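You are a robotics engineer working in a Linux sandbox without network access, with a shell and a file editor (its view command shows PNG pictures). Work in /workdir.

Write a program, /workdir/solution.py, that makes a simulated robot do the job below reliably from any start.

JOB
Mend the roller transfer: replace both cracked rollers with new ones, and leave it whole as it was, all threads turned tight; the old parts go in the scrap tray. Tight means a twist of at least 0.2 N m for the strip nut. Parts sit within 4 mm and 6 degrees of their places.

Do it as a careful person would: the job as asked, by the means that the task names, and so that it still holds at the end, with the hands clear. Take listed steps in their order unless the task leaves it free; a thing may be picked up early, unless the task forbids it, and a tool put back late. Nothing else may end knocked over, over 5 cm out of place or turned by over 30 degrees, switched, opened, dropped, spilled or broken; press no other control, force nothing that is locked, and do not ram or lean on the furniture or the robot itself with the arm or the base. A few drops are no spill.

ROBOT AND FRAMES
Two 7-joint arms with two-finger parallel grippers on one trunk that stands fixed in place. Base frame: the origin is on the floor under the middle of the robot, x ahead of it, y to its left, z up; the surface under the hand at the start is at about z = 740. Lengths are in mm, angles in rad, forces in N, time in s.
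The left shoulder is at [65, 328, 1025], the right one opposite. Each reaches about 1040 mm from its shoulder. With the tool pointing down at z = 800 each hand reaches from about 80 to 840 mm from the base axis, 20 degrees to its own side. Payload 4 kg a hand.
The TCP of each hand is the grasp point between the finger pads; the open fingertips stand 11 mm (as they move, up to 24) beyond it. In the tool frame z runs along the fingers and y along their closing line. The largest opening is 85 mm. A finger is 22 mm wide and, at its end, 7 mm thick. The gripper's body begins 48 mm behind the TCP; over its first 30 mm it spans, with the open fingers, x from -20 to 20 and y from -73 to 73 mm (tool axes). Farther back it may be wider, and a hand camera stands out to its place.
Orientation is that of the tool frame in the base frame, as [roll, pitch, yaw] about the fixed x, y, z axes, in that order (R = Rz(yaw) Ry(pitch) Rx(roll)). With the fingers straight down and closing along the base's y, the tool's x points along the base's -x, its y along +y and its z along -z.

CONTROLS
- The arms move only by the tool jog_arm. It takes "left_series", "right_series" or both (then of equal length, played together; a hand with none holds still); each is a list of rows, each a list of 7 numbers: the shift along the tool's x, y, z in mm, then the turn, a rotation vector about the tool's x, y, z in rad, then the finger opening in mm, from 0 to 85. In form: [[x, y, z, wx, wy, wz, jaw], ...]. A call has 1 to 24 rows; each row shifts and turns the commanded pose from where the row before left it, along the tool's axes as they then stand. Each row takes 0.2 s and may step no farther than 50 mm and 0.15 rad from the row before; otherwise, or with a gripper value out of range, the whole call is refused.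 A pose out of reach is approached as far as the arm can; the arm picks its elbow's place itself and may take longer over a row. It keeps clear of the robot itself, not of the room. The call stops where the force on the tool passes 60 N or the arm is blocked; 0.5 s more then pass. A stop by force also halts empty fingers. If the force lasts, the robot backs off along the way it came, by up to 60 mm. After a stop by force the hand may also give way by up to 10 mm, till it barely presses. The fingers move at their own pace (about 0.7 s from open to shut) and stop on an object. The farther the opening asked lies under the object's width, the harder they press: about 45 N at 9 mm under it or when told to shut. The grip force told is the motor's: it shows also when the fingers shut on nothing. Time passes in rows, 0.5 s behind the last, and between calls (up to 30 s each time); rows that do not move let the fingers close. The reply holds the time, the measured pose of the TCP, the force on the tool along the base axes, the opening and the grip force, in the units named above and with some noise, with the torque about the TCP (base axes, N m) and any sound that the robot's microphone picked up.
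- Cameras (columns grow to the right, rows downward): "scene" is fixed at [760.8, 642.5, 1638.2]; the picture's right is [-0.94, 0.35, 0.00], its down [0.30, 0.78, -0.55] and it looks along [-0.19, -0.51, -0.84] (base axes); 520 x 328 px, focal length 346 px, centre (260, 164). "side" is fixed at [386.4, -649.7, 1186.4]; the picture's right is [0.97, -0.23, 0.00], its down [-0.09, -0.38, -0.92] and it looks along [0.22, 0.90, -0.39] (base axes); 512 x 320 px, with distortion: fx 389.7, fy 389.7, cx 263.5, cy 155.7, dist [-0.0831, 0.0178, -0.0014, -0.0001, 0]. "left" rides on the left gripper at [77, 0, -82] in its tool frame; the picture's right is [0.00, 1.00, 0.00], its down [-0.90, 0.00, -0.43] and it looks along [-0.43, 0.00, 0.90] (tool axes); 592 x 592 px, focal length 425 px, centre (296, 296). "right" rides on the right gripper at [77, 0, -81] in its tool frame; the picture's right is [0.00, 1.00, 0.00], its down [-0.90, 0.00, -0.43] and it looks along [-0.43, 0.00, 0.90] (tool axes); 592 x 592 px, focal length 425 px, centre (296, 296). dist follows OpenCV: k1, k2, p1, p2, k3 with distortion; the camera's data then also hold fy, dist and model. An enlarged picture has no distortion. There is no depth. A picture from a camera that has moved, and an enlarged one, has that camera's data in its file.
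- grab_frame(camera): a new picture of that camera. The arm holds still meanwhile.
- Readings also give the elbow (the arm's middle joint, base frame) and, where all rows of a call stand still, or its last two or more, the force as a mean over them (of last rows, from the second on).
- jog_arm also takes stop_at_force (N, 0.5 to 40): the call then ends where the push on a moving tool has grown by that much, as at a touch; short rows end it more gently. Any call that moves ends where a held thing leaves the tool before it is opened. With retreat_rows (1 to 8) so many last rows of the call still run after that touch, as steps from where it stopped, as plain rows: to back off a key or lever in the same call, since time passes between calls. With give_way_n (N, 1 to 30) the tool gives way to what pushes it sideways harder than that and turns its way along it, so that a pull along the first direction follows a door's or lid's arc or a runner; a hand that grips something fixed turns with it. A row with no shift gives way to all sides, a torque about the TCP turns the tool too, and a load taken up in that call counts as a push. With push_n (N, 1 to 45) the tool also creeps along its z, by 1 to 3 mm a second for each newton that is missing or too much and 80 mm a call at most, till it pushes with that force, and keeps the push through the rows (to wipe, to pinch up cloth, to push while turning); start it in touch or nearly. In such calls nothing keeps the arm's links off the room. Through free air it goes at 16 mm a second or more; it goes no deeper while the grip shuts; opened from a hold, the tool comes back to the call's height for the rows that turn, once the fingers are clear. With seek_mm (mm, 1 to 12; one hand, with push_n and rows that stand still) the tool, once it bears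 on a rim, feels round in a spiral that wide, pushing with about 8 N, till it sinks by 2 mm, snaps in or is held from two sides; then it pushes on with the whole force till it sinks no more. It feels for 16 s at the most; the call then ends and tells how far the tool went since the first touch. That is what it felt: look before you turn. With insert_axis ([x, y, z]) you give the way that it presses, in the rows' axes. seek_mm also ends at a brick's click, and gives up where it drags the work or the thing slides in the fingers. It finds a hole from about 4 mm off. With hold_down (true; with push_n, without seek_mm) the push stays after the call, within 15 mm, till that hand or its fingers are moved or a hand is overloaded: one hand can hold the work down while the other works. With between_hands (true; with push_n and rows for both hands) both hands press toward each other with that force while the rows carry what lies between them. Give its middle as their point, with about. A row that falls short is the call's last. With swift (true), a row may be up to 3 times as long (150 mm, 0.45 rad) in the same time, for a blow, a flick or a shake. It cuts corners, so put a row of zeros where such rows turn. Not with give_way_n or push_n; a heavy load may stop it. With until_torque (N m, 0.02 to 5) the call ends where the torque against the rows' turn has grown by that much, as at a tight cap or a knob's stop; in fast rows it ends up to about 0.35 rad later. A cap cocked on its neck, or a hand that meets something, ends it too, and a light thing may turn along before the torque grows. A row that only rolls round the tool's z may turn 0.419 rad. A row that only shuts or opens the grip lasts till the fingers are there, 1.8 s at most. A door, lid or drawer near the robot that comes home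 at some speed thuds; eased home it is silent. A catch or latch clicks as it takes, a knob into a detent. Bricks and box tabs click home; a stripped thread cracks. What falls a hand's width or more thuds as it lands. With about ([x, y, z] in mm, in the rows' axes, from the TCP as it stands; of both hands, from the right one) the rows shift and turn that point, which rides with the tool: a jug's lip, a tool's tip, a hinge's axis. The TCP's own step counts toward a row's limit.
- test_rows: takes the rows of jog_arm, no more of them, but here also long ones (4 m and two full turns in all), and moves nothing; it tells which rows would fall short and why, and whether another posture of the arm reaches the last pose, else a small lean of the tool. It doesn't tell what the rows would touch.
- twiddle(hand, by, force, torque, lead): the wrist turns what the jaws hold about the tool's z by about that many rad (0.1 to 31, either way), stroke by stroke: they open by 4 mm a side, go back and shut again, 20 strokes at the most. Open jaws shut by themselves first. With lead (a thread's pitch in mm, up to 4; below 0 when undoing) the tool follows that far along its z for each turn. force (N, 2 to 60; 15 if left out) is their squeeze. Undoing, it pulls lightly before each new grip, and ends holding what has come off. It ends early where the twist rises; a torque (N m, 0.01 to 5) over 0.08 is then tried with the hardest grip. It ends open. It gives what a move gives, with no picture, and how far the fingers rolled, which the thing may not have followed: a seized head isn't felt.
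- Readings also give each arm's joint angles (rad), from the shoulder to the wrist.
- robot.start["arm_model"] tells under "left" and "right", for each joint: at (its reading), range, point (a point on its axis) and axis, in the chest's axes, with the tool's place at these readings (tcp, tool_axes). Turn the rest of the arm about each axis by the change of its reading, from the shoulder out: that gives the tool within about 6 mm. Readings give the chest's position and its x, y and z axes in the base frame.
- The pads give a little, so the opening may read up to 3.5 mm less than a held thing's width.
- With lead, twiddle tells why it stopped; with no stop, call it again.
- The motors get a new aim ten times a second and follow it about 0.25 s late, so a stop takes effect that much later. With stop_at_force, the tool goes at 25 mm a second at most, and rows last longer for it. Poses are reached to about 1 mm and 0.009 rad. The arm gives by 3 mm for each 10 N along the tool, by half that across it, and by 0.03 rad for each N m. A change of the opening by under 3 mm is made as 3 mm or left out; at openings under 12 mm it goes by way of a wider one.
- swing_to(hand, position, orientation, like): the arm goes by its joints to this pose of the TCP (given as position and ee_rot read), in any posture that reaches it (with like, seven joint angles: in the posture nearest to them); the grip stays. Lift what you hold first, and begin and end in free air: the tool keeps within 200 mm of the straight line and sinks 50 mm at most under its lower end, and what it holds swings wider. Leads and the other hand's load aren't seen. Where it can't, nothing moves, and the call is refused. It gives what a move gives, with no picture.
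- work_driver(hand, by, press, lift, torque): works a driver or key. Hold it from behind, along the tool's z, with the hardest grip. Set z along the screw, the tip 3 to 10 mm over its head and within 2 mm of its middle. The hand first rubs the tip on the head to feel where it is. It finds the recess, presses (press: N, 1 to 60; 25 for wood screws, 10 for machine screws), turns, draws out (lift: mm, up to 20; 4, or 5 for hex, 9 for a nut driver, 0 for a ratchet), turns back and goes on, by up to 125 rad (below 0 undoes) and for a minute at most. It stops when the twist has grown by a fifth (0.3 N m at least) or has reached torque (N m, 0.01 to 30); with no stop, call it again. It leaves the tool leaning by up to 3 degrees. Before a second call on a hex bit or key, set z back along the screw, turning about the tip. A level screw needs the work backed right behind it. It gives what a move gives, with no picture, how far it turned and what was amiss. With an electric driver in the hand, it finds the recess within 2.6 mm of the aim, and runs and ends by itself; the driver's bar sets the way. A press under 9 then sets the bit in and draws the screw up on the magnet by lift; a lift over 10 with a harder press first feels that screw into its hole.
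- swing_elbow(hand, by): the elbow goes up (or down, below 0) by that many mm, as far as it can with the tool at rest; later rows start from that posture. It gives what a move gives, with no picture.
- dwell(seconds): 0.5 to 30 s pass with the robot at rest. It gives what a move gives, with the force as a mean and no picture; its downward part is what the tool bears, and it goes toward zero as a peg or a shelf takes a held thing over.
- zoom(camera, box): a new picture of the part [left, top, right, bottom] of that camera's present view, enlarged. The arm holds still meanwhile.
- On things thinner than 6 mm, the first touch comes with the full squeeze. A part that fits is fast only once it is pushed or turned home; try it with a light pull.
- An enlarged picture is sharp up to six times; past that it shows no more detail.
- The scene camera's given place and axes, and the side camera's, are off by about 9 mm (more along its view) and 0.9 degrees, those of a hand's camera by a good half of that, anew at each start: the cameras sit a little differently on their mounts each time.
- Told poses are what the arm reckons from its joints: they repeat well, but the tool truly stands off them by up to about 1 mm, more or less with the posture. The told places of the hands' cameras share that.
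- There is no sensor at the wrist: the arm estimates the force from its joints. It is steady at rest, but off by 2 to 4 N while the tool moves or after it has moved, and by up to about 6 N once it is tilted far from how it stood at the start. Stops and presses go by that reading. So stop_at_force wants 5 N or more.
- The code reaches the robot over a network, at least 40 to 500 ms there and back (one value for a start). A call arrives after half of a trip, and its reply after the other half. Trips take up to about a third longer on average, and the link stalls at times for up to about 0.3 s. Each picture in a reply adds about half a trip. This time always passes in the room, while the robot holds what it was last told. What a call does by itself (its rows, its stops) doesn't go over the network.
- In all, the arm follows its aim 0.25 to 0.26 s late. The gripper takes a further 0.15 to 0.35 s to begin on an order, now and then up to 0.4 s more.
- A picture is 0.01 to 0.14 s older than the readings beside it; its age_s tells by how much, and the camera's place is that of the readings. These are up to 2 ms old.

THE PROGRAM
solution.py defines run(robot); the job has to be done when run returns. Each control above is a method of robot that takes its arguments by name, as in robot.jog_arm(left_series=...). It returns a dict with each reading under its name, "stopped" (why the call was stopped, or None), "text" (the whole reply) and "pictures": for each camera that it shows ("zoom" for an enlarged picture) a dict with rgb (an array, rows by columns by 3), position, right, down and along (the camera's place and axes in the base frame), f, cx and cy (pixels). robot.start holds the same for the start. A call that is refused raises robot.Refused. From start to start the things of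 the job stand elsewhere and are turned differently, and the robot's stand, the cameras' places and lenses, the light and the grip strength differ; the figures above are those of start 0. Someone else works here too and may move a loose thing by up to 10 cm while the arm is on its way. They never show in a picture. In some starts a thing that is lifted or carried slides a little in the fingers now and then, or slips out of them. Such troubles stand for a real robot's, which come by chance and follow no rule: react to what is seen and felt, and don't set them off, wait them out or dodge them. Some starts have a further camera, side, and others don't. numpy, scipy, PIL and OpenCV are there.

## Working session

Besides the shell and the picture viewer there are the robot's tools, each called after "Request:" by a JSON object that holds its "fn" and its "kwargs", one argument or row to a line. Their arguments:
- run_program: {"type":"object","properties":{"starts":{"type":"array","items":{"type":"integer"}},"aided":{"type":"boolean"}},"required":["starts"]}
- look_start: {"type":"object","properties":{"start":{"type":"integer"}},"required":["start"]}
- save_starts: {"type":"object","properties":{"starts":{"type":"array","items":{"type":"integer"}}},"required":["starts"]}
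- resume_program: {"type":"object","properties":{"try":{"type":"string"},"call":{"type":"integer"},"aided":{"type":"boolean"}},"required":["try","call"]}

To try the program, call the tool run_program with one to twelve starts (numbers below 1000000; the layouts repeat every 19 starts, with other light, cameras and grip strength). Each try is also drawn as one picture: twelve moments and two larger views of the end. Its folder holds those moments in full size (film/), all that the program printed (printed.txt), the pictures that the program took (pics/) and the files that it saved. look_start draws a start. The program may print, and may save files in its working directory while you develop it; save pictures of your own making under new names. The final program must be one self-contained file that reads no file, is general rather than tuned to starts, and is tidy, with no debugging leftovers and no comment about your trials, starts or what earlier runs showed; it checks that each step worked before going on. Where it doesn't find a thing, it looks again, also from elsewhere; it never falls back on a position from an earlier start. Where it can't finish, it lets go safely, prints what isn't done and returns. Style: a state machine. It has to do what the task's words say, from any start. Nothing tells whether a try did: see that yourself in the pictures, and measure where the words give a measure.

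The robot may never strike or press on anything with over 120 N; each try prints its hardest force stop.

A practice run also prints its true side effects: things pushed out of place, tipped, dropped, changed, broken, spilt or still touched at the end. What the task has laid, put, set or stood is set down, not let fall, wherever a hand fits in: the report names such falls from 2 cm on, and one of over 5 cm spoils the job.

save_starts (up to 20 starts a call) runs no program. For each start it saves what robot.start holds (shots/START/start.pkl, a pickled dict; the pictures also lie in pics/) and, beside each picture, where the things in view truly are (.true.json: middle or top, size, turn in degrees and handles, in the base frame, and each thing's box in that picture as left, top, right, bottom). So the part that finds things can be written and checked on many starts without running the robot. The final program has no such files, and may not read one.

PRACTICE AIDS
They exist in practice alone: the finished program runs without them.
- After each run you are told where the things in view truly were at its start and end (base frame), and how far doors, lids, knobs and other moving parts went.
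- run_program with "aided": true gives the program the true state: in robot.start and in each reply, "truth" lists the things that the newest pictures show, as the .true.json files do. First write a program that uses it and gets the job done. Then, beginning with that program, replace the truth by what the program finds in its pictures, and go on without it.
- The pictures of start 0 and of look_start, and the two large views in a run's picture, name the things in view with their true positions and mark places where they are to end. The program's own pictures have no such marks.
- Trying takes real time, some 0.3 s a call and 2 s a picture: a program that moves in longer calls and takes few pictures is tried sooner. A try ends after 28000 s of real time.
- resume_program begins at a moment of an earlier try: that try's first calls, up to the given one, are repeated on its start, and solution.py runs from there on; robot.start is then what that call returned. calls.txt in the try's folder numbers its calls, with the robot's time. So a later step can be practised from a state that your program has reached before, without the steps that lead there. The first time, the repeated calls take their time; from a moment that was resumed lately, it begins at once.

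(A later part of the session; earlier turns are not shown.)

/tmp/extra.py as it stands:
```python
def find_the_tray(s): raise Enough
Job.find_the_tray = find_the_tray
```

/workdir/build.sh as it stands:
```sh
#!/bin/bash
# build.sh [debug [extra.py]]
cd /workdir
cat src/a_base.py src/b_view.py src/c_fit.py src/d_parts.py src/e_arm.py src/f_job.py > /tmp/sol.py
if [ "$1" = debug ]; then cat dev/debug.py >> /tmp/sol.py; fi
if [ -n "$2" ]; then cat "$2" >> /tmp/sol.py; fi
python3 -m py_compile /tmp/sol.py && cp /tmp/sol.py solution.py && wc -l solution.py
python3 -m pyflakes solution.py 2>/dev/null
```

```bash
cd /workdir && sed -n 1,400p src/f_job.py
```

```text
# ---------------------------------------------------------------- the job

def search_pattern(yaw):
    """Offsets (x, y, yaw) to try round a stud, the nearest first."""
    offsets = [(0, 0, 0), (0, 1.2, 0), (0, -1.2, 0)] + [(0, 0, turn * yaw) for turn in (1, -1, 2, -2) if yaw]
    for radius, count in ((1.6, 6), (3., 10)):
        offsets += [(radius * np.cos(a), radius * np.sin(a), 0) for a in np.arange(count) * 2 * np.pi / count]
    return offsets


# From how far over its seat a part is lowered, how high it may stay, and the offsets to try.
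INSERTION = {NUT: (11, 4.2, search_pattern(0)),
             STRIP: (29, 2.4, search_pattern(0.012)),
             ROLLER: (24, 4.2, [(x, 0, 0) for x in (0, 1.5, -1.5, 3, -3)] + [(0, 2, 0), (0, -2, 0)])}

# Where along the transfer a camera looks, from how far, and the hand's turn and lean.
CALIBRATION_VIEWS = ((0, 310, 0, 0.45), (0, 270, 1.3, 0.7), (0, 260, 1.3, 0), (110, 240, 0, 0.2),
                     (-110, 240, 0, 0.2), (0, 260, -1.3, 0), (0, 270, -1.3, 0.7), (0, 220, 0, 0.45))


class Job:
    """The state machine. Each state does one step and returns the state that follows."""

    MOST_STEPS = 400
    TRIES = 10       # for one step on one part
    CARRY_Z = 88.    # over the table: the middle of a carried part
    DRAG = 22.       # how far a part is drawn at a time
    CLEAR_Z = 125.   # over the table: the TCP of an empty hand on its way

    def __init__(self, robot):
        self.robot = robot
        readings = dict(robot.start)
        self.arms = [Arm(robot, side, readings) for side in ('left', 'right')]
        self.arm, self.part = None, None        # the arm at work, and the part it works on
        self.table, self.transfer = TABLE_GUESS, None
        self.tray, self.lane = None, None       # the scrap tray, and the best place in it
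        self.front, self.clutter = None, None   # a plan of the table before the transfer, and what lies there
        sides = (-STRIP_X, STRIP_X)
        self.nuts = [Part(NUT, level([x, 0, NUT_Z]), 'seated') for x in sides]
        self.strips = [Part(STRIP, level([x, 0, STRIP_Z], np.pi / 2), 'seated') for x in sides]
        self.cracked, self.rollers = [], []
        self.failures = Counter()               # by state and part

    @property
    def parts(self):
        return self.nuts + self.strips + self.cracked + self.rollers

    def run(self):
        state = self.go_home
        for _ in range(self.MOST_STEPS):
            try:
                state = state()
            except (Trouble, self.robot.Refused) as trouble:
                print(f'{state.__name__}: {trouble}')
                self.failures[state, self.part] += 1
                state = self.back_off if max(self.failures.values()) < self.TRIES else None
            if state is None:
                break
        self.finish()

    def finish(self):
        """Sets down what may still be held, clears the hands and says how things stand."""
        try:
            if self.arm and self.arm.part:
                self.arm.feel(self.table - self.arm.pose.p[2])
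                self.release(self.arm)
            self.back_off()
            self.use(None)
        except (Trouble, self.robot.Refused) as trouble:
            print(f'finish: {trouble}')
        done = {NUT: 'tight', STRIP: 'seated', ROLLER: 'seated', CRACKED: 'scrapped'}
        undone = [f'the {part} is {part.state}' for part in self.parts if part.state != done[part.kind]]
        if not self.cracked:
            print('Not done: no roller has been replaced.')
        else:
            print('Not done: ' + ', '.join(undone) + '.' if undone else 'The transfer is mended.')

    # --- states: getting ready, and choosing what to do

    def go_home(self):
        for arm in self.arms:
            arm.swing_home()
        return self.choose_step

    def choose_step(self):
        """Picks the next part to work on, and what to do with it."""
        self.part = None
        if self.transfer is None:
            return self.find_the_transfer
        if not all(arm.transfer for arm in self.arms):
            return self.calibrate
        if self.tray is None:
            return self.find_the_tray
        steps = [(self.look_for_part, self.parts, ['lost'])]
        if (any(part.state != 'scrapped' for part in self.cracked)
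                or any(part.state != 'seated' for part in self.rollers)
                or any(part.state == 'buried' for part in self.nuts)):
            steps += [(self.take_off_nut, self.nuts, ['seated', 'tight']),
                      (self.take_out, self.strips + self.cracked, ['seated']),
                      (self.fetch, self.cracked, ['lying']),
                      (self.uncover, self.nuts, ['buried'])]
        steps += [(self.fetch, self.rollers + self.strips[::-1], ['lying']),
                  (self.grip_nut, self.nuts, ['seated']),
                  (self.fetch, self.nuts[::-1], ['lying'])]
        for step, parts, states in steps:
            self.part = next((part for part in parts if part.state in states), None)
            if self.part:
                return step
        return self.inspect

    def back_off(self):
        """After trouble: lays down what is held, or lifts the empty hand clear."""
        arm = self.arm
        if arm and arm.part:
            self.use(arm)
            return self.park
        if self.part:
            self.part.state = 'lost'
        if arm and arm.pose.p[2] < self.table + self.CLEAR_Z - 5:
            if arm.jaw == 0:
                arm.set_jaw(min(arm.read('width') + 10, OPEN))
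            arm.feel(self.table + self.CLEAR_Z - arm.pose.p[2], 15)
        return self.choose_step

    def find_the_transfer(self):
        self.transfer = self.search_for(np.array([600., 0., 0.]), spot_transfer, measure_transfer)
        if self.transfer is None:
            raise Trouble('the transfer is not to be seen')
        return self.choose_step

    def calibrate(self):
        """Calibrates a hand's camera on the transfer, and sees which rollers are cracked."""
        arm = self.use(next(arm for arm in [self.arm] + self.arms if arm.transfer is None))
        view = self.calibrate_camera(arm)
        seats = [level([0, y, ROLLER_Z]) for y in SLOTS_Y]
        cracked = [seat for seat in seats if slot_colour(view, arm.transfer @ seat) == 'wood']
        if len(cracked) == 2:
            self.cracked = [Part(CRACKED, seat, 'seated') for seat in cracked]
            self.rollers = [Part(ROLLER, seat, 'lost' if seat in cracked else 'seated') for seat in seats]
        elif not self.cracked:
            arm.transfer = None
            raise Trouble('it is not plain which two rollers are cracked')
        for part in self.parts:
            part.pose = self.transfer @ part.seat if part.state == 'seated' else None
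        return self.choose_step

    def find_the_tray(self):
        self.locate_tray()
        return self.choose_step

    def look_for_part(self):
        """Sees what has become of a part."""
        part, scrapped = self.part, sum(other.state == 'scrapped' for other in self.cracked)
        if part.kind is CRACKED and self.locate_tray() > scrapped:
            part.state = 'scrapped'
        elif not self.locate(part, self.arm if part.pose else None):
            if part.kind is not NUT or not self.over_transfer(part.pose.p, 40):
                raise Trouble(f'the {part} is not to be seen')
            part.state = 'buried'
        elif self.on_seat(part):
            part.state = 'seated'
        else:
            part.state = 'lying'
            if self.over_transfer(part.pose.p, 25):
                return self.fetch if part.kind in (ROLLER, CRACKED) else self.lay_right
        return self.choose_step

    def inspect(self):
        """A last look at the rollers; the strips and nuts were each seen in their places."""
        view = self.overview(self.transfer.p, self.arm)
        self.part = next((part for part in self.rollers
                          if slot_colour(view, self.arm.transfer @ part.seat) != 'white'), None)
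        if self.part:
            raise Trouble(f'the {self.part} does not show in its slot')
        return None

    # --- states: taking a part

    def take_off_nut(self):
        part, arm = self.part, self.worker(self.part)
        self.survey_front(arm)
        seat = self.seat_of(arm, part)
        lean, stroke = self.plan_strokes(arm, seat)
        start = level(seat.p, arm.heading(seat.p) - stroke / 2).at_height(part.pose.p[2])
        self.reach_round(arm, NUT, plain_grip(NUT, start, lean))
        for _ in range(int((THREAD_TURNS + 3) * 2 * np.pi / stroke)):
            poses = arm.spin(arm.aim, seat.p, stroke, 0.44)
            end = poses[-1]
            if arm.play([(pose, 0) for pose in poses + [end, end.raised(5)]], swift=True):
                raise Trouble(f'the {part} does not turn')
            if arm.pose.p[2] > end.p[2] + 2:
                arm.move(end)
                on_stud = arm.pose
                arm.note_hold(part, grasp(NUT, lean).inverse())
                if not arm.feel(14, 12):
                    self.note_seat(arm, on_stud)
                    return self.park
                arm.forget()
            self.turn_back(arm, end, end.turned(-stroke, seat.p), seat.p, -stroke)
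        raise Trouble(f'the {part} does not come off')

    def take_out(self):
        """Lifts a strip or a roller out of its seat."""
        part = self.part
        if part.kind is CRACKED:
            self.locate_tray()
        else:
            self.survey_front(self.worker(part))
        arm = self.worker(part)
        pose = arm.facing(arm.transfer @ part.seat)
        lean = self.lean(arm, part.kind, [pose] + self.goals(arm, part))
        if lean is None:
            return self.lay_right
        gripped = self.take(arm, plain_grip(part.kind, pose, lean))
        if part.kind is STRIP:
            self.note_seat(arm, gripped)
        else:
            for nut in self.nuts:
                nut.state = 'lost' if nut.state == 'buried' else nut.state
        return self.scrap if part.kind is CRACKED else self.park

    def uncover(self):
        """Turns to the roller that lies nearest over a buried nut."""
        nut = self.part
        seated = [part for part in self.rollers if part.state == 'seated']
        if not seated:
            raise Trouble(f'the {nut} is not to be had')
        self.part = min(seated, key=lambda part: spacing(part.pose.p, nut.pose.p))
        return self.take_out

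    def fetch(self):
        """Takes a lying part in a grip that will also do where it is to go."""
        part, kind = self.part, self.part.kind
        if kind is CRACKED:
            self.locate_tray()
        if not self.locate(part, self.worker(part)):
            raise Trouble(f'the {part} is not to be seen')
        if part.tipped:
            return self.tip_over
        arm = self.worker(part)
        pose = self.frame(arm, kind, part.pose)
        lean = self.lean(arm, kind, [pose] + self.goals(arm, part))
        if lean is None or not part.upright:
            return self.lay_right
        grip = plain_grip(kind, pose, lean)
        if part.misses(grip.tool) > 1 or self.relief().shortfall(grip.tool, kind.width, grip.opening) > 2:
            return self.lay_right
        self.take(arm, grip)
        return self.scrap if kind is CRACKED else self.insert

    def lay_right(self):
        """Takes a part that lies awkwardly, in the best grip that there is room for."""
        part, kind, relief = self.part, self.part.kind, self.relief()
        scrapper, choices = self.worker(part) if kind is CRACKED else None, []
        effort = {arm: spacing(arm.shoulder, part.pose.p) / 2000 - 0.3 * (arm is scrapper)
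                  for arm in self.arms}
        for grip, cost in righting_grips(kind, part.pose):
            shortfall = relief.shortfall(grip.tool, kind.width, grip.opening)
            cost += 0.05 * shortfall + 0.5 * part.misses(grip.tool)
            if shortfall < kind.tip + 2.5:
                choices += [(cost + effort[arm], arm, grip, shortfall)
                            for arm in self.arms if arm.can_come_down_to(grip.tool)]
        if not choices:
            return self.drag_clear
        _, arm, grip, shortfall = min(choices, key=lambda choice: choice[0])
        self.survey_front(arm)
        self.take(arm, grip, shortfall)
        arm.move(arm.aim.raised(self.CARRY_Z - 29), step=20)
        if arm is scrapper and arm.can_come_down_to(arm.tool_for(arm.facing(self.lane))):
            return self.scrap
        return self.park

    def drag_clear(self):
        """Makes room round a part by drawing it away from what is near."""
        part, relief = self.part, self.relief()
        if part.kind is NUT and self.over_transfer(part.pose.p, -15) and self.covering(part):
            part.state = 'buried'
            return self.choose_step
        ways = [rot(UP * yaw)[:, 0] * self.DRAG for yaw in np.arange(16) * np.pi / 8]
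        crowding = [[relief.crowding(part.kind, part.pose.moved(t * way)) for way in ways] for t in (0.5, 1)]
        shift = ways[np.argmin(np.sum(crowding, 0))]
        if not self.draw(part.pose.p + UP * part.kind.rest, shift, range(4)):
            raise Trouble(f'there is no room for the fingers round the {part}')
        return self.look_for_part

    def tip_over(self):
        """Tips a strip from its side onto its face by drawing its upper edge to where the table is free."""
        pose = level(self.part.pose.p, self.part.pose.yaw)
        aside = (7.5, 6.3, 8.7)[len(self.part.bad_grips) % 3]
        for side in (pose, pose.turned(np.pi)):
            beside = side.at([[x, y, 0] for x in range(-145, 146, 10) for y in (0, 12, 24)])
            free = pose.p[2] < self.table + 11 and self.relief().heights(beside).max() <= self.table
            if free and self.draw(side.at([0, aside, 7]), side.R[:, 1] * self.DRAG, (1, 3)):
                return self.look_for_part
        return self.lay_right

    # --- states: putting the held part somewhere

    def park(self):
        """Lays the held part on the table in front of the transfer."""
        place = self.free_place(self.arm)
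        # A part that touches down early in one place after another hangs lower in the fingers than thought.
        slack = 10 + 10 * min(self.failures[self.park, self.part], 3)
        try:
            self.set_down(self.arm, place, slack)
        except Trouble:
            self.clutter |= np.linalg.norm(place.local(self.front.points), axis=-1) < 20
            raise
        self.part.state = 'lying'
        return self.choose_step

    def scrap(self):
        arm = self.arm
        for _ in range(3):
            self.carry(arm, arm.facing(self.lane).at_height(self.table + self.CARRY_Z))
            seen = measure_tray(arm.look(), self.tray, least=0.45)
            if seen and spacing(seen.p, self.tray.p) < 6:
                self.set_down(arm, arm.facing(self.lane), slack=30)
                return self.look_for_part
            self.locate_tray(arm)
        raise Trouble('the scrap tray does not stay where it was seen')

    def insert(self):
        """Lowers the held part into its seat; where it meets something, tries a little aside."""
        arm, part = self.arm, self.part
        seat, (above, slack, offsets) = self.goals(arm, part)[0], INSERTION[part.kind]
        self.carry(arm, seat.raised(above + 4))
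        for x, y, yaw in offsets:
            arm.measure_hold()
            arm.settle(arm.tool_for(seat.nudged([x, y, above, 0, 0, yaw])))
            gap = self.lower(arm, seat)
            if not -3 < gap < slack:
                arm.move(arm.tool_for(seat.raised(above + 4)), step=10)
                if gap < 0:
                    raise Trouble(f'the {part} sinks deeper than its place')
            elif part.kind is NUT:
                arm.forget()
                return self.screw_on
            else:
                self.release(arm)
                return self.look_for_part
        raise Trouble(f'the {part} does not go into its place')

    def grip_nut(self):
        """Takes hold of a nut that sits loose on its stud."""
        part, arm = self.part, self.worker(self.part)
        lean, stroke = self.plan_strokes(arm, self.seat_of(arm, part))
        part.pose = self.goals(arm, part)[0].at_height(part.pose.p[2])
        self.reach_round(arm, NUT, plain_grip(NUT, part.pose, lean))
        return self.screw_on

    def screw_on(self):
        """Turns the gripped nut, which sits on its stud, until it is tight."""
        arm, part = self.arm, self.part
        seat = self.seat_of(arm, part)
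        lean, stroke = self.plan_strokes(arm, seat)
        nut, turned, stalled = level(part.pose.p, tool_yaw(arm.aim.R)), 0., False
        while not (stalled and self.tighten(arm, nut.p)):
            push = 1.5 if turned < 2.5 * np.pi and not stalled else 0.
            if stalled:
                stalled = False
            else:
                limit = {'until_torque': 0.3} if nut.p[2] < seat.p[2] + 3.5 else {}
                poses = arm.spin(arm.aim.raised(-push), nut.p, -stroke, 0.145)
                stalled = arm.play([(pose, 0) for pose in poses], **limit) or nut.p[2] < seat.p[2] + 0.1
            angle = (nut.yaw - tool_yaw(arm.aim.R) + 0.5) % (2 * np.pi) - 0.5
            turned += max(angle, 0.1)
            if turned > (THREAD_TURNS + 4) * 2 * np.pi:
                raise Trouble(f'the {part} does not get tight')
            nut = nut.at_height(max(nut.p[2] - THREAD_LEAD * angle / (2 * np.pi), seat.p[2]))
            self.turn_back(arm, arm.aim.raised(push), nut @ grasp(NUT, lean), nut.p, angle)
        arm.set_jaw(NUT.opening)
        arm.move(arm.aim.raised(30))
        return self.check_nut

    def check_nut(self):
        """Looks whether the tight nut is down on its strip; if not, it comes off again."""
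        part, seat = self.part, self.arm.transfer @ self.part.seat
        if not self.locate(part, self.arm) or not self.on_seat(part):
            raise Trouble(f'the {part} does not show on its stud')
        if part.pose.p[2] > seat.p[2] + 3.5:
            return self.take_off_nut
        part.state = 'tight'
        return self.choose_step

    # --- the hands

    def arm_for(self, point):
        return min(self.arms, key=lambda arm: spacing(arm.shoulder, point))

    def worker(self, part):
        """The arm that brings a part where it is to go."""
        if part.kind is CRACKED:
            return self.arm_for(self.tray.p)
        return self.arm_for(part.pose.p if part.kind is ROLLER else self.transfer.at(part.seat.p))

    def use(self, arm):
        """Clears the other arm out of this one's way, and straightens out a cramped one."""
```

```bash
cd /workdir && sed -n 401,800p src/f_job.py; cat dev/debug.py
```

```text
        last = self.arm
        if last and (last.stuck or not last.part and (last is not arm or last.cramped)):
            last.rise(self.table + self.CLEAR_Z, self.table + 200)
            last.swing_home()
        self.arm = arm
        return arm

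    def frame(self, arm, kind, pose):
        """The level pose by which an arm takes a part."""
        return arm.facing(level(pose.p, self.transfer.yaw if kind is NUT else pose.yaw))

    def goals(self, arm, part):
        """The poses that the hand has to bring a part to."""
        if part.kind is CRACKED:
            return [arm.facing(self.lane)]
        seat = self.seat_of(arm, part)
        if part.kind is NUT:
            return self.stroke_poses(arm, seat, self.plan_strokes(arm, seat)[1])
        return [arm.facing(seat)]

    def lean(self, arm, kind, poses):
        carried = [pose.at_height(max(pose.p[2], self.table + self.CARRY_Z)) for pose in poses]
        return arm.lean_for(kind, poses + carried)

    # --- looking

    def calibrate_camera(self, arm):
        """Looks at the transfer from several sides; returns the view from straight above."""
        heading, shots = arm.heading(self.transfer.p), []
        for y, distance, turn, lean in CALIBRATION_VIEWS:
            pose = arm.viewpoint(self.transfer.at([0, y, STRIP_Z]), distance, heading + turn, lean)
            arm.travel(pose, self.table + self.CLEAR_Z, jaw=OPEN)
            arm.call('dwell', seconds=0.5)
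            shots.append((arm.pose, arm.picture()))
        arm.match_readings(shots)
        views = [arm.view_of(picture) for _, picture in shots]
        rough = fit(views[:1], self.transfer, transfer_model, 'green', TRANSFER_SIGMA, (24, 16, 8, 4, 2))
        found, mount = fit_mount(views, rough.pose, CAMERA_MOUNT)
        if found.support < 0.8:
            raise Trouble(f'the views of the {arm.side} camera do not agree')
        arm.mount, arm.transfer = mount, found.pose
        self.transfer, self.table = found.pose, found.pose.p[2]
        arm.gain = white_balance(views[0], self.transfer)
        return arm.view_of(shots[0][1])

    def overview(self, point, arm=None):
        """A view down on a point of the table, from high up."""
        arm = self.use(arm or self.arm_for(point))
        pose = arm.viewpoint(np.array([point[0], point[1], self.table]), 380, 0, 0.3)
        arm.travel(pose, self.table + self.CLEAR_Z, jaw=None if arm.part else OPEN)
        return arm.look()

    def search(self, near, find, arm=None):
        """Looks the table over, beginning at a point, until find(view, point) gives something."""
        middle = near if self.transfer is None else self.transfer.p
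        grid = [(middle[0] + x, middle[1] + y) for x in (20, -170) for y in (-480, -240, 0, 240, 480)]
        first = (np.clip(near[0], middle[0] - 170, middle[0] + 60), near[1])
        for x, y in [first] + sorted(grid, key=lambda point: spacing(point, near)):
            point = np.array([x, y, self.table])
            found = find(self.overview(point, arm), point)
            if found is not None:
                return found
        return None

    def search_for(self, near, spot_it, measure_it, arm=None):
        """Searches for a big thing, and measures it once it is in the middle of the view."""
        def find(view, point):
            for _ in range(3):
                rough = next(iter(spot_it(view, point)), None)
                if rough is None:
                    break
                if spacing(rough.p, point) < 50:
                    return measure_it(view, rough)
                point = rough.p
                view = self.overview(point, arm)
            return None

        return self.search(near, find, arm)

    def beside_transfer(self, arm):
        """The table beyond the transfer's end, on an arm's side."""
        return self.transfer.p + [0, 300 * np.sign(arm.shoulder[1]), 0]

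    def locate_tray(self, arm=None):
        """Finds the tray and the best place in it; returns how many rollers lie in it."""
        def measure(view, rough):
            pose = measure_tray(view, rough)
            return pose and (pose, *look_into_tray(view, pose))

        near = self.tray.p if self.tray else self.beside_transfer(self.arms[0])
        found = self.search_for(near, spot_tray, measure, arm)
        if found is None:
            raise Trouble('the scrap tray is not to be seen')
        self.tray, count, self.lane = found
        return count

    def is_another(self, view, part, pose):
        """Whether what a view shows at a pose is known to be another part."""
        if part.kind is CRACKED and (abs(self.tray.local(pose.p)[:2]) < [100, 70]).all():
            return True
        others = [other.pose for other in self.placed_parts() if other.kind is part.kind]
        if part.kind is NUT:
            return any(spacing(other.p, slide_to_height(view, pose, other.p[2]).p) < 12 for other in others)
        same = [40, 0.65 * part.kind.width, 0.8 * part.kind.width]
        return any(np.linalg.norm(level(other.p, other.yaw).local(pose.p) / same) < 1 for other in others)

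    def candidates(self, view, part, near, radius):
        """Rough poses of what may be the part, the likeliest first."""
        if part.kind is NUT:
            fits = [Fit(pose, 1.) for pose in spot_nuts(view, near, radius)]
        else:
            fits = [measure_bar([view], part.kind, rough, self.table)
                    for rough in spot_bars(view, part.kind, near, radius)]
        fits.sort(key=lambda found: (-min(found.support, 0.7), spacing(found.pose.p, near)))
        return [pose for pose, support in fits if support > 0.4 and not self.is_another(view, part, pose)]

    def close_view(self, arm, kind, frame, tilted):
        """A view of a part from just over it, or from the side that is open to view and easy to reach."""
        def cost(pose):
            sight = frame.p + np.linspace(20, 60, 9)[:, None] * unit(pose.at(arm.mount.p) - frame.p)
            hidden = (self.relief().heights(sight) > sight[:, 2] - 10).any()
            return abs(np.linalg.norm(arm.to_wrist(pose)) - 520) + 220 * hidden

        hover = grasp(kind, 0.3).raised(125)
        poses = [frame @ Pose([0, 0, 0], rot([side * 0.55 * tilted, 0, 0])) @ hover for side in (1, -1)]
        arm.travel(arm.within_reach(min(poses, key=cost)), self.table + self.CLEAR_Z, jaw=OPEN)
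        return arm.look()

    def look_closely(self, part, guess, arm=None):
        """Measures a part from above and from one side, near a guess; None if it is not there."""
        kind, tilted = part.kind, False
        for _ in range(4):
            arm = self.use(arm if arm and spacing(arm.shoulder, guess.p) < 800 else self.arm_for(guess.p))
            frame = self.frame(arm, kind, guess)
            first = self.close_view(arm, kind, frame, tilted)
            seen, support = (None, 0.) if kind is NUT else measure_bar([first], kind, frame, self.table)
            if support < 0.75 or self.is_another(first, part, seen):
                seen = next(iter(self.candidates(first, part, frame.p, 200)), None)
            if seen is None and tilted:
                return None
            guess, tilted = seen or guess, tilted or seen is None
            if seen and spacing(seen.p, frame.p) < 20:
                break
        if kind is NUT:
            first = arm.zoom(first, guess.p, 24)
        found = measure_part([first], kind, guess, self.table)
        if kind is not NUT or found.support < 0.96:
            guess = found.pose if found.support > 0.5 else guess
            second = self.close_view(arm, kind, self.frame(arm, kind, guess), not tilted)
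            second = arm.zoom(second, guess.p, 24) if kind is NUT else second
            both = measure_part([first, second], kind, guess, self.table)
            found = both if both.support > 0.5 or found.support < 0.8 else found
        return found.pose if found.support > 0.5 and not self.is_another(first, part, found.pose) else None

    def locate(self, part, arm):
        """Looks for a part where it was last, or else all over the table; tells whether it was found."""
        def find(view, point):
            roughs = self.candidates(view, part, point + UP * part.kind.rest, 320)[:2]
            return next(filter(None, (self.look_closely(part, rough) for rough in roughs)), None)

        pose, near = None, self.beside_transfer(self.arms[1])
        if part.pose:
            near = part.pose.p
            landed = min(near[2], self.relief().heights(near) + part.kind.rest)
            pose = self.look_closely(part, part.pose.at_height(landed), arm)
        pose = pose or self.search(near, find)
        if pose:
            part.pose = pose.at_height(max(pose.p[2], self.table + part.kind.rest))
        return pose is not None

    # --- what is known of the scene

    def placed_parts(self):
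        """The parts with a known place, but for the one that is worked on."""
        others = [part for part in self.parts if part is not self.part]
        return [part for part in others if part.state not in ('lost', 'scrapped')]

    def relief(self):
        relief = Relief(self.table)
        relief.add_box(self.transfer.raised(PLATE_TOP), 84, 174)
        relief.add_box(self.tray.raised(TRAY_RIM), 100, 70)
        for x in (-STRIP_X, STRIP_X):
            relief.add_box(self.transfer @ level([x, 0, WALL_TOP]), 6, 148)
            for y, top in ((-133, DOWEL_TOP), (0, STUD_TOP), (133, DOWEL_TOP)):
                relief.add_box(self.transfer @ level([x, y, top]), 2, 2)
        for part in self.placed_parts():
            relief.add_part(part)
        return relief

    def over_transfer(self, point, margin):
        return (abs(self.transfer.local(point)[:2]) < np.array([80, 175]) + margin).all()

    def covering(self, nut):
        """Whether a seated roller lies over a nut, or close beside it."""
        seated = [part for part in self.cracked + self.rollers if part.state == 'seated']
        return any(abs(y) < 50 and z < 0 for _, y, z in (part.pose.local(nut.pose.p) for part in seated))

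    def seat_of(self, arm, part):
        seat = arm.transfer @ part.seat
        return seat if part.felt_seat is None else seat.moved((part.felt_seat - seat.p) * [1, 1, 0])

    def note_seat(self, arm, tool):
        """Keeps where the held part was while the tool stood at a pose and the part still sat on its stud."""
        if arm.measure_hold() and spacing((tool @ arm.hold).p, arm.transfer.at(arm.part.seat.p)) < 3:
            arm.part.felt_seat = (tool @ arm.hold).p

    def on_seat(self, part):
        """Whether a part was seen in its place, or a nut anywhere on its stud."""
        seat = self.arm.transfer @ part.seat
        x, y, z = seat.local(part.pose.p)
        if part.kind is NUT:
            return np.hypot(x, y) < 6 and -5 < z < 14 and part.pose.R[2, 2] > 0.97
        askew = np.linalg.norm(np.cross(part.pose.R[:, 0], seat.R[:, 0]))
        return np.hypot(x, y) < 5.5 and abs(z) < 4.5 and askew < 0.06 and part.upright

    def survey_front(self, arm):
        """Sees what lies on the table in front of the transfer, other than the part that is worked on."""
        middle = self.transfer.at([-170, 0, 0])
        self.front = Plan(self.overview(middle, arm), level(middle, self.transfer.yaw), 340)
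        own = Relief(self.table)
        own.add_part(self.part, padding=12)
        clutter = self.front.seen & ~self.front.mask('wood') & (own.heights(self.front.points) <= self.table)
        self.clutter = cv2.morphologyEx(clutter.astype(np.uint8), cv2.MORPH_OPEN, np.ones((3, 3))) > 0

    def free_place(self, arm):
        """Where the held part can lie in front of the transfer, with room for the hand."""
        kind, side, relief = self.part.kind, np.sign(self.part.seat.p[0]), self.relief()
        wanted = arm.transfer.at([-238, -45 * side, 0] if kind is NUT else [-165 + 20 * side, 0, 0])
        rolls = kind in (ROLLER, CRACKED)   # these are laid so that they cannot roll toward the table's edge
        box = [(0, 0, kind.length + (25 if rolls else 12), kind.opening / 2 + 13)]
        taken = self.clutter | (relief.heights(self.front.points) > self.table)
        points = self.front.points.reshape(-1, 3) + UP * kind.rest

        def suits(tool):
            return (all(arm.can_come_down_to(tool.moved([x, 0, 0])) for x in (-10, 10))
                    and relief.shortfall(tool, kind.width, kind.width) < 8)

        choices = []
        for yaw in self.transfer.yaw + np.arange(0, 4, 2 if rolls else 1) * np.pi / 2:
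            costs = (np.linalg.norm(self.front.points - wanted, axis=-1)
                     + 20 * abs(wrap(yaw - arm.heading(wanted)))
                     + 2e4 * self.front.share(taken, box, yaw)
                     + 1000 * (1 - self.front.share(self.front.seen, box, yaw))).ravel()
            cells = np.argsort(costs)[:12000:15]
            cell = next((cell for cell in cells if suits(arm.tool_for(level(points[cell], yaw)))), None)
            if cell is not None:
                place = level(points[cell], yaw)
                way = arm.line(arm.aim, arm.tool_for(place.at_height(self.table + self.CARRY_Z)))
                choices.append((costs[cell] + 30 * sum(not arm.reaches(tool) for tool in way), place))
        if not choices:
            raise Trouble(f'there is no place within reach for the {self.part}')
        return min(choices, key=lambda choice: choice[0])[1]

    # --- handling

    def reach_round(self, arm, kind, grip, shortfall=0.):
        """Brings the open fingers down round a part and shuts them."""
        self.use(arm).travel(grip.tool.raised(28), self.table + self.CLEAR_Z, jaw=grip.opening)
        if arm.feel(-28) and arm.pose.p[2] > grip.tool.p[2] + shortfall + 3:
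            raise Trouble(f'the fingers met something on their way to the {kind.name}')
        arm.set_jaw(0)
        if not arm.grips(kind):
            raise Trouble(f'the fingers did not get hold of the {kind.name}')

    def take(self, arm, grip, shortfall=0.):
        """Grips the part and lifts it free; returns where the tool gripped it."""
        part = self.part
        part.bad_grips.append(grip.tool)
        self.reach_round(arm, part.kind, grip, shortfall)
        gripped = arm.pose
        arm.note_hold(part, grip.tool.at_height(gripped.p[2]).inverse() @ grip.frame)
        if arm.feel(29, 25):
            arm.forget()
            raise Trouble(f'the {part} does not come free')
        part.bad_grips.clear()
        return gripped

    def draw(self, point, shift, quarter_turns):
        """Draws the part along with the shut fingertips on a point of it; tells whether there was room."""
        part, relief, choices = self.part, self.relief(), []
        for turn, lean in product(quarter_turns, (0, 0.3, -0.3)):
            axes = tool_axes(np.arctan2(shift[1], shift[0]) + turn * np.pi / 2, lean)
            tool = Pose(point - FINGER_REACH * axes[:, 2], axes)
            shortfall = max(relief.shortfall(tool.moved(t * shift), 0, 0) for t in (0, 0.5, 1))
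            if shortfall < 3 and not part.misses(tool):
                cost = shortfall + 3 * abs(lean) + turn % 2
                choices += [(cost + spacing(arm.shoulder, point) / 500, arm, tool)
                            for arm in self.arms if arm.can_come_down_to(tool)]
        if not choices:
            return False
        _, arm, tool = min(choices, key=lambda choice: choice[0])
        part.bad_grips.append(tool)
        self.use(arm).travel(tool.raised(20), self.table + self.CLEAR_Z, jaw=0)
        arm.settle(tool.raised(12))
        if not arm.feel(-17):
            raise Trouble(f'the fingertips did not meet the {part}')
        pressed = arm.aim.raised(-3)
        poses = [pressed] + arm.line(pressed, pressed.moved(shift), 3.)
        arm.play([(pose, 0) for pose in poses], stop_at_force=20)
        arm.move(arm.aim.raised(20))
        part.pose, part.state = part.pose.moved(0.7 * shift), 'lost'
        return True

    def carry(self, arm, pose):
        arm.travel(arm.tool_for(pose), arm.tool_for(pose.at_height(self.table + self.CARRY_Z)).p[2])

    def lower(self, arm, pose):
        """Lowers the held part till it touches; returns how far over a pose it stays."""
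        arm.feel(pose.p[2] - 4 - (arm.pose @ arm.hold).p[2])
        return (arm.pose @ arm.hold).p[2] - pose.p[2]

    def release(self, arm):
        arm.forget()
        arm.set_jaw(arm.read('width') + 10)
        back = arm.aim.nudged([0, 0, -14, 0, 0, 0])
        arm.move(back, back.raised(20), step=10)

    def set_down(self, arm, pose, slack):
        self.carry(arm, pose.raised(slack + 14))
        if self.lower(arm, pose) > slack:
            arm.move(arm.aim.raised(20))
            raise Trouble(f'something is in the way under the {arm.part}')
        self.release(arm)

    # --- turning a nut

    def stroke_poses(self, arm, seat, stroke):
        """A nut on top of its thread, at the start, in the middle and at the end of a stroke."""
        top = seat.p + UP * THREAD_LEAD * THREAD_TURNS
        return [level(top, arm.heading(top) + side * stroke / 2) for side in (1, 0, -1)]

    def plan_strokes(self, arm, seat):
        """The lean and the widest stroke with which an arm can turn a nut."""
        for stroke, most_lean in ((1.5 * np.pi, 0.01), (0.75 * np.pi, 0.31), (0.5 * np.pi, 1)):
            lean = self.lean(arm, NUT, self.stroke_poses(arm, seat, stroke))
            if lean is not None and lean < most_lean:
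                return lean, stroke
        raise Trouble('a nut is out of reach')

    def turn_back(self, arm, end, start, about, angle):
        """Opens at a stroke's end, turns the fingers round the nut by an angle and shuts them at start."""
        poses = [start.turned(-angle * t, about) for t in np.linspace(1, 0, int(abs(angle) / 0.44) + 2)]
        poses = [end] + arm.line(end, poses[0]) + poses[1:] + [start]
        arm.play([(end, 0)] + [(pose, NUT.opening) for pose in poses] + [(start, 0)], swift=True)
        if not arm.grips(NUT):
            raise Trouble('the fingers have lost the nut')

    def tighten(self, arm, about):
        """Turns the nut on in small steps. It is tight once its corners force the squeezing fingers apart."""
        widths, twists = [], []
        for _ in range(28):
            arm.play([(pose, 0) for pose in arm.spin(arm.aim, about, -0.05, 0.1)])
            widths.append(arm.read('width'))
            twists.append(arm.read('moment')[2])
            flats = min(widths[-8:])
            if flats < NUT_FLATS + 0.6 and widths[-1] > flats + 0.55 and max(twists[-3:]) > 0.3:
                return True
        return False


def run(robot):
    Job(robot).run()


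# ================= DEBUG LAYER (development only)
import pickle, time, traceback, os
np.set_printoptions(precision=2, suppress=True, linewidth=200)
import builtins
def print(*a):
    t = ' '.join(str(x) for x in a)
    with open('log.txt', 'a') as f: f.write(t + '\n')
    if not t.startswith((' ', 'STATE')): builtins.print(t)
DBG = dict(n=0, calls=0, truth=None, tag='')
def _tw(p): return np.r_[p.p, np.degrees(rotvec(p.R))]
class Tap:
    def __init__(s, robot): s._r = robot; s.start = robot.start; s.Refused = robot.Refused
    def __getattr__(s, name):
        f = getattr(s._r, name)
        def g(**k):
            DBG['calls'] += 1
            try: r = f(**k)
            except s.Refused as e: print('   REFUSED', name, e); raise
            if r.get('truth') is not None and name in ('grab_frame', 'zoom'): DBG['truth'] = r['truth']
            if 'time' in r: DBG['t'] = r['time']
            if name in ('jog_arm', 'swing_to'):
                h = k.get('hand') or ('left' if 'left_series' in k else 'right')
                base = ('time', 'left_', 'right_', 'chest', 'left j', 'right j')
                x = [l for l in r['text'].split('\n') if l and not l.startswith(base)]
                opts = {a: b for a, b in k.items() if not a.endswith('series') and a not in ('position', 'orientation', 'like', 'hand')}
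                print(f"      #{DBG['calls']} t{r['time']:.0f} {h[0]} {name[:5]} n{len(k.get(h+'_series', []))} {opts or ''} p{r[h+'_position']} F{r[h+'_ft_force']} M{r[h+'_moment']} w{r[h+'_width']}/{r[h+'_finger_force']}", 'q', ' '.join('%.1f' % a for a in r[h+'_joint angles']), str(x)[:150] if x else '')
            return r
        return g
def _wrap(cls, name, after=None, before=None):
    f = getattr(cls, name)
    def g(s, *a, **k):
        if before: before(s, *a, **k)
        r = f(s, *a, **k)
        if after: after(s, r, *a, **k)
        return r
    g.__name__ = name
    setattr(cls, name, g)
TRUE_NAME = {'nut': 'strip nut', 'strip': 'guide strip'}
def _true(kind, p):
    c = [t for t in DBG['truth'] or [] if t['name'] == TRUE_NAME.get(kind, kind) and 'centre' in t]
    if not c: return ''
    t = min(c, key=lambda t: np.linalg.norm(np.array(t['centre']) - p))
    return f"err {p - t['centre']} yaw {t['yaw']} tilt {t['tilt']}"
def _saved(arm, view, picture):
    DBG['n'] += 1; n = 'v%03d' % DBG['n']
    pickle.dump(dict(picture={k: v for k, v in picture.items() if k != 'rgb'}, png=cv2.imencode('.png', picture['rgb'][..., ::-1])[1].tobytes(), tool=(view.tool.p, view.tool.R), mount=(arm.mount.p, arm.mount.R), width=view.width, gain=arm.gain, truth=DBG['truth'], tag=DBG['tag'], side=arm.side,
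                     hold=arm.part and (arm.hold.p, arm.hold.R), transfer=arm.transfer and (arm.transfer.p, arm.transfer.R)), open(n + '.pkl', 'wb'))
    print(f"    {n} #{DBG['calls']} {arm.side[0]} {DBG['tag']} f{view.f:.0f} at {view.tool.p}")
_wrap(Arm, 'view_of', _saved)
_wrap(Arm, 'measure_hold', lambda s, r: print('    HOLD', s.part, r, s.hold.p, 'pitch %.2f yaw %.2f' % (np.degrees(np.arcsin((s.pose @ s.hold).R[2, 0])), np.degrees(np.arcsin(s.hold.R[1, 0]))), _true(s.part.kind.name, (s.pose @ s.hold).p)), lambda s: DBG.update(tag='hold ' + s.part.kind.name))
_wrap(Arm, 'settle', lambda s, r, goal: print('    SETTLED', s.pose.twist_to(goal) * [1, 1, 1, 57.3, 57.3, 57.3]))
_wrap(Job, 'calibrate_camera', lambda s, r, arm: print('    CAL', arm.side, _tw(arm.transfer), CAMERA_MOUNT.twist_to(arm.mount) * [1, 1, 1, 57.3, 57.3, 57.3], arm.gain), lambda s, arm: DBG.update(tag='cal'))
_wrap(Job, 'look_closely', lambda s, r, part, *a, **k: print('    SEEN', part, r and r.p, r and 'tilt %.0f' % np.degrees(np.arccos(min(r.R[2, 2], 1))), r and _true(part.kind.name, r.p)), lambda s, part, *a, **k: DBG.update(tag='close ' + part.kind.name))
_wrap(Job, 'overview', None, lambda s, *a, **k: DBG.update(tag='overview'))
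_wrap(Job, 'locate_tray', lambda s, r, *a: print('    TRAY', r, _tw(s.tray), _true('scrap tray', s.tray.p + UP * 20)))
_wrap(Job, 'lower', lambda s, r, arm, pose: print('    LOWERED', arm.part, round(r, 1)))
_wrap(Job, 'note_seat', lambda s, r, arm, tool: print('    SEAT', arm.part, (tool @ arm.hold).p - arm.transfer.at(arm.part.seat.p)))
_wrap(Job, 'screw_on', None, lambda s: print('    STROKES', s.plan_strokes(s.arm, s.seat_of(s.arm, s.part))))
_wrap(Job, 'free_place', lambda s, r, arm: print('    PLACE', s.transfer.local(r.p), 'yaw %.0f' % np.degrees(r.yaw), 'tool z', arm.tool_for(r).R[:, 2]))
_wrap(Job, 'tighten', lambda s, r, arm, *a: print('    TIGHT', r, arm.read('moment')[2], arm.read('width')))
_wrap(Job, 'take', None, lambda s, arm, grip, short=0: print('    GRIP', arm.side, 'at', grip.tool.local(s.part.pose.p), 'yaw %.0f' % np.degrees(tool_yaw(grip.tool.R)), 'z', grip.tool.R[:, 2], grip.opening, 'short %.1f' % short))
_fit0 = best_fit
def best_fit(*a, **k):
    r = _fit0(*a, **k); print('      fit', len(a[0]), a[2].__name__, r.pose.p, 'up', r.pose.R[:, 2], 'yaw %.0f' % np.degrees(r.pose.yaw), round(r.support, 2)); return r
class Enough(Exception): pass
def _state(name):
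    def before(s):
        DBG['job'] = s
        if DBG.get('t', 0) > DBG.get('cap', 1e9) and name == 'choose_step': raise Enough
        if name != 'choose_step': print(f"STATE {name} {s.part or ''} #{DBG['calls']} t{DBG.get('t', 0):.0f} wall {time.time() - DBG['t0']:.0f}")
    _wrap(Job, name, None, before)
for _n in [n for n in 'go_home choose_step back_off find_the_transfer calibrate find_the_tray look_for_part inspect take_off_nut take_out uncover fetch lay_right drag_clear tip_over park scrap insert grip_nut screw_on check_nut finish'.split() if hasattr(Job, n)]: _state(_n)
def run(robot):
    DBG['t0'] = time.time()
    try: Job(DBG.get('wrap', lambda r: r)(Tap(robot))).run()
    except Enough: print('time cap', [(str(p), p.state) for p in DBG['job'].parts if p.state not in ('seated',)])
    except Exception: print(traceback.format_exc())
```

```bash
cd /workdir && ./build.sh debug && cp -r src src_019
```

```text
1807 solution.py
```

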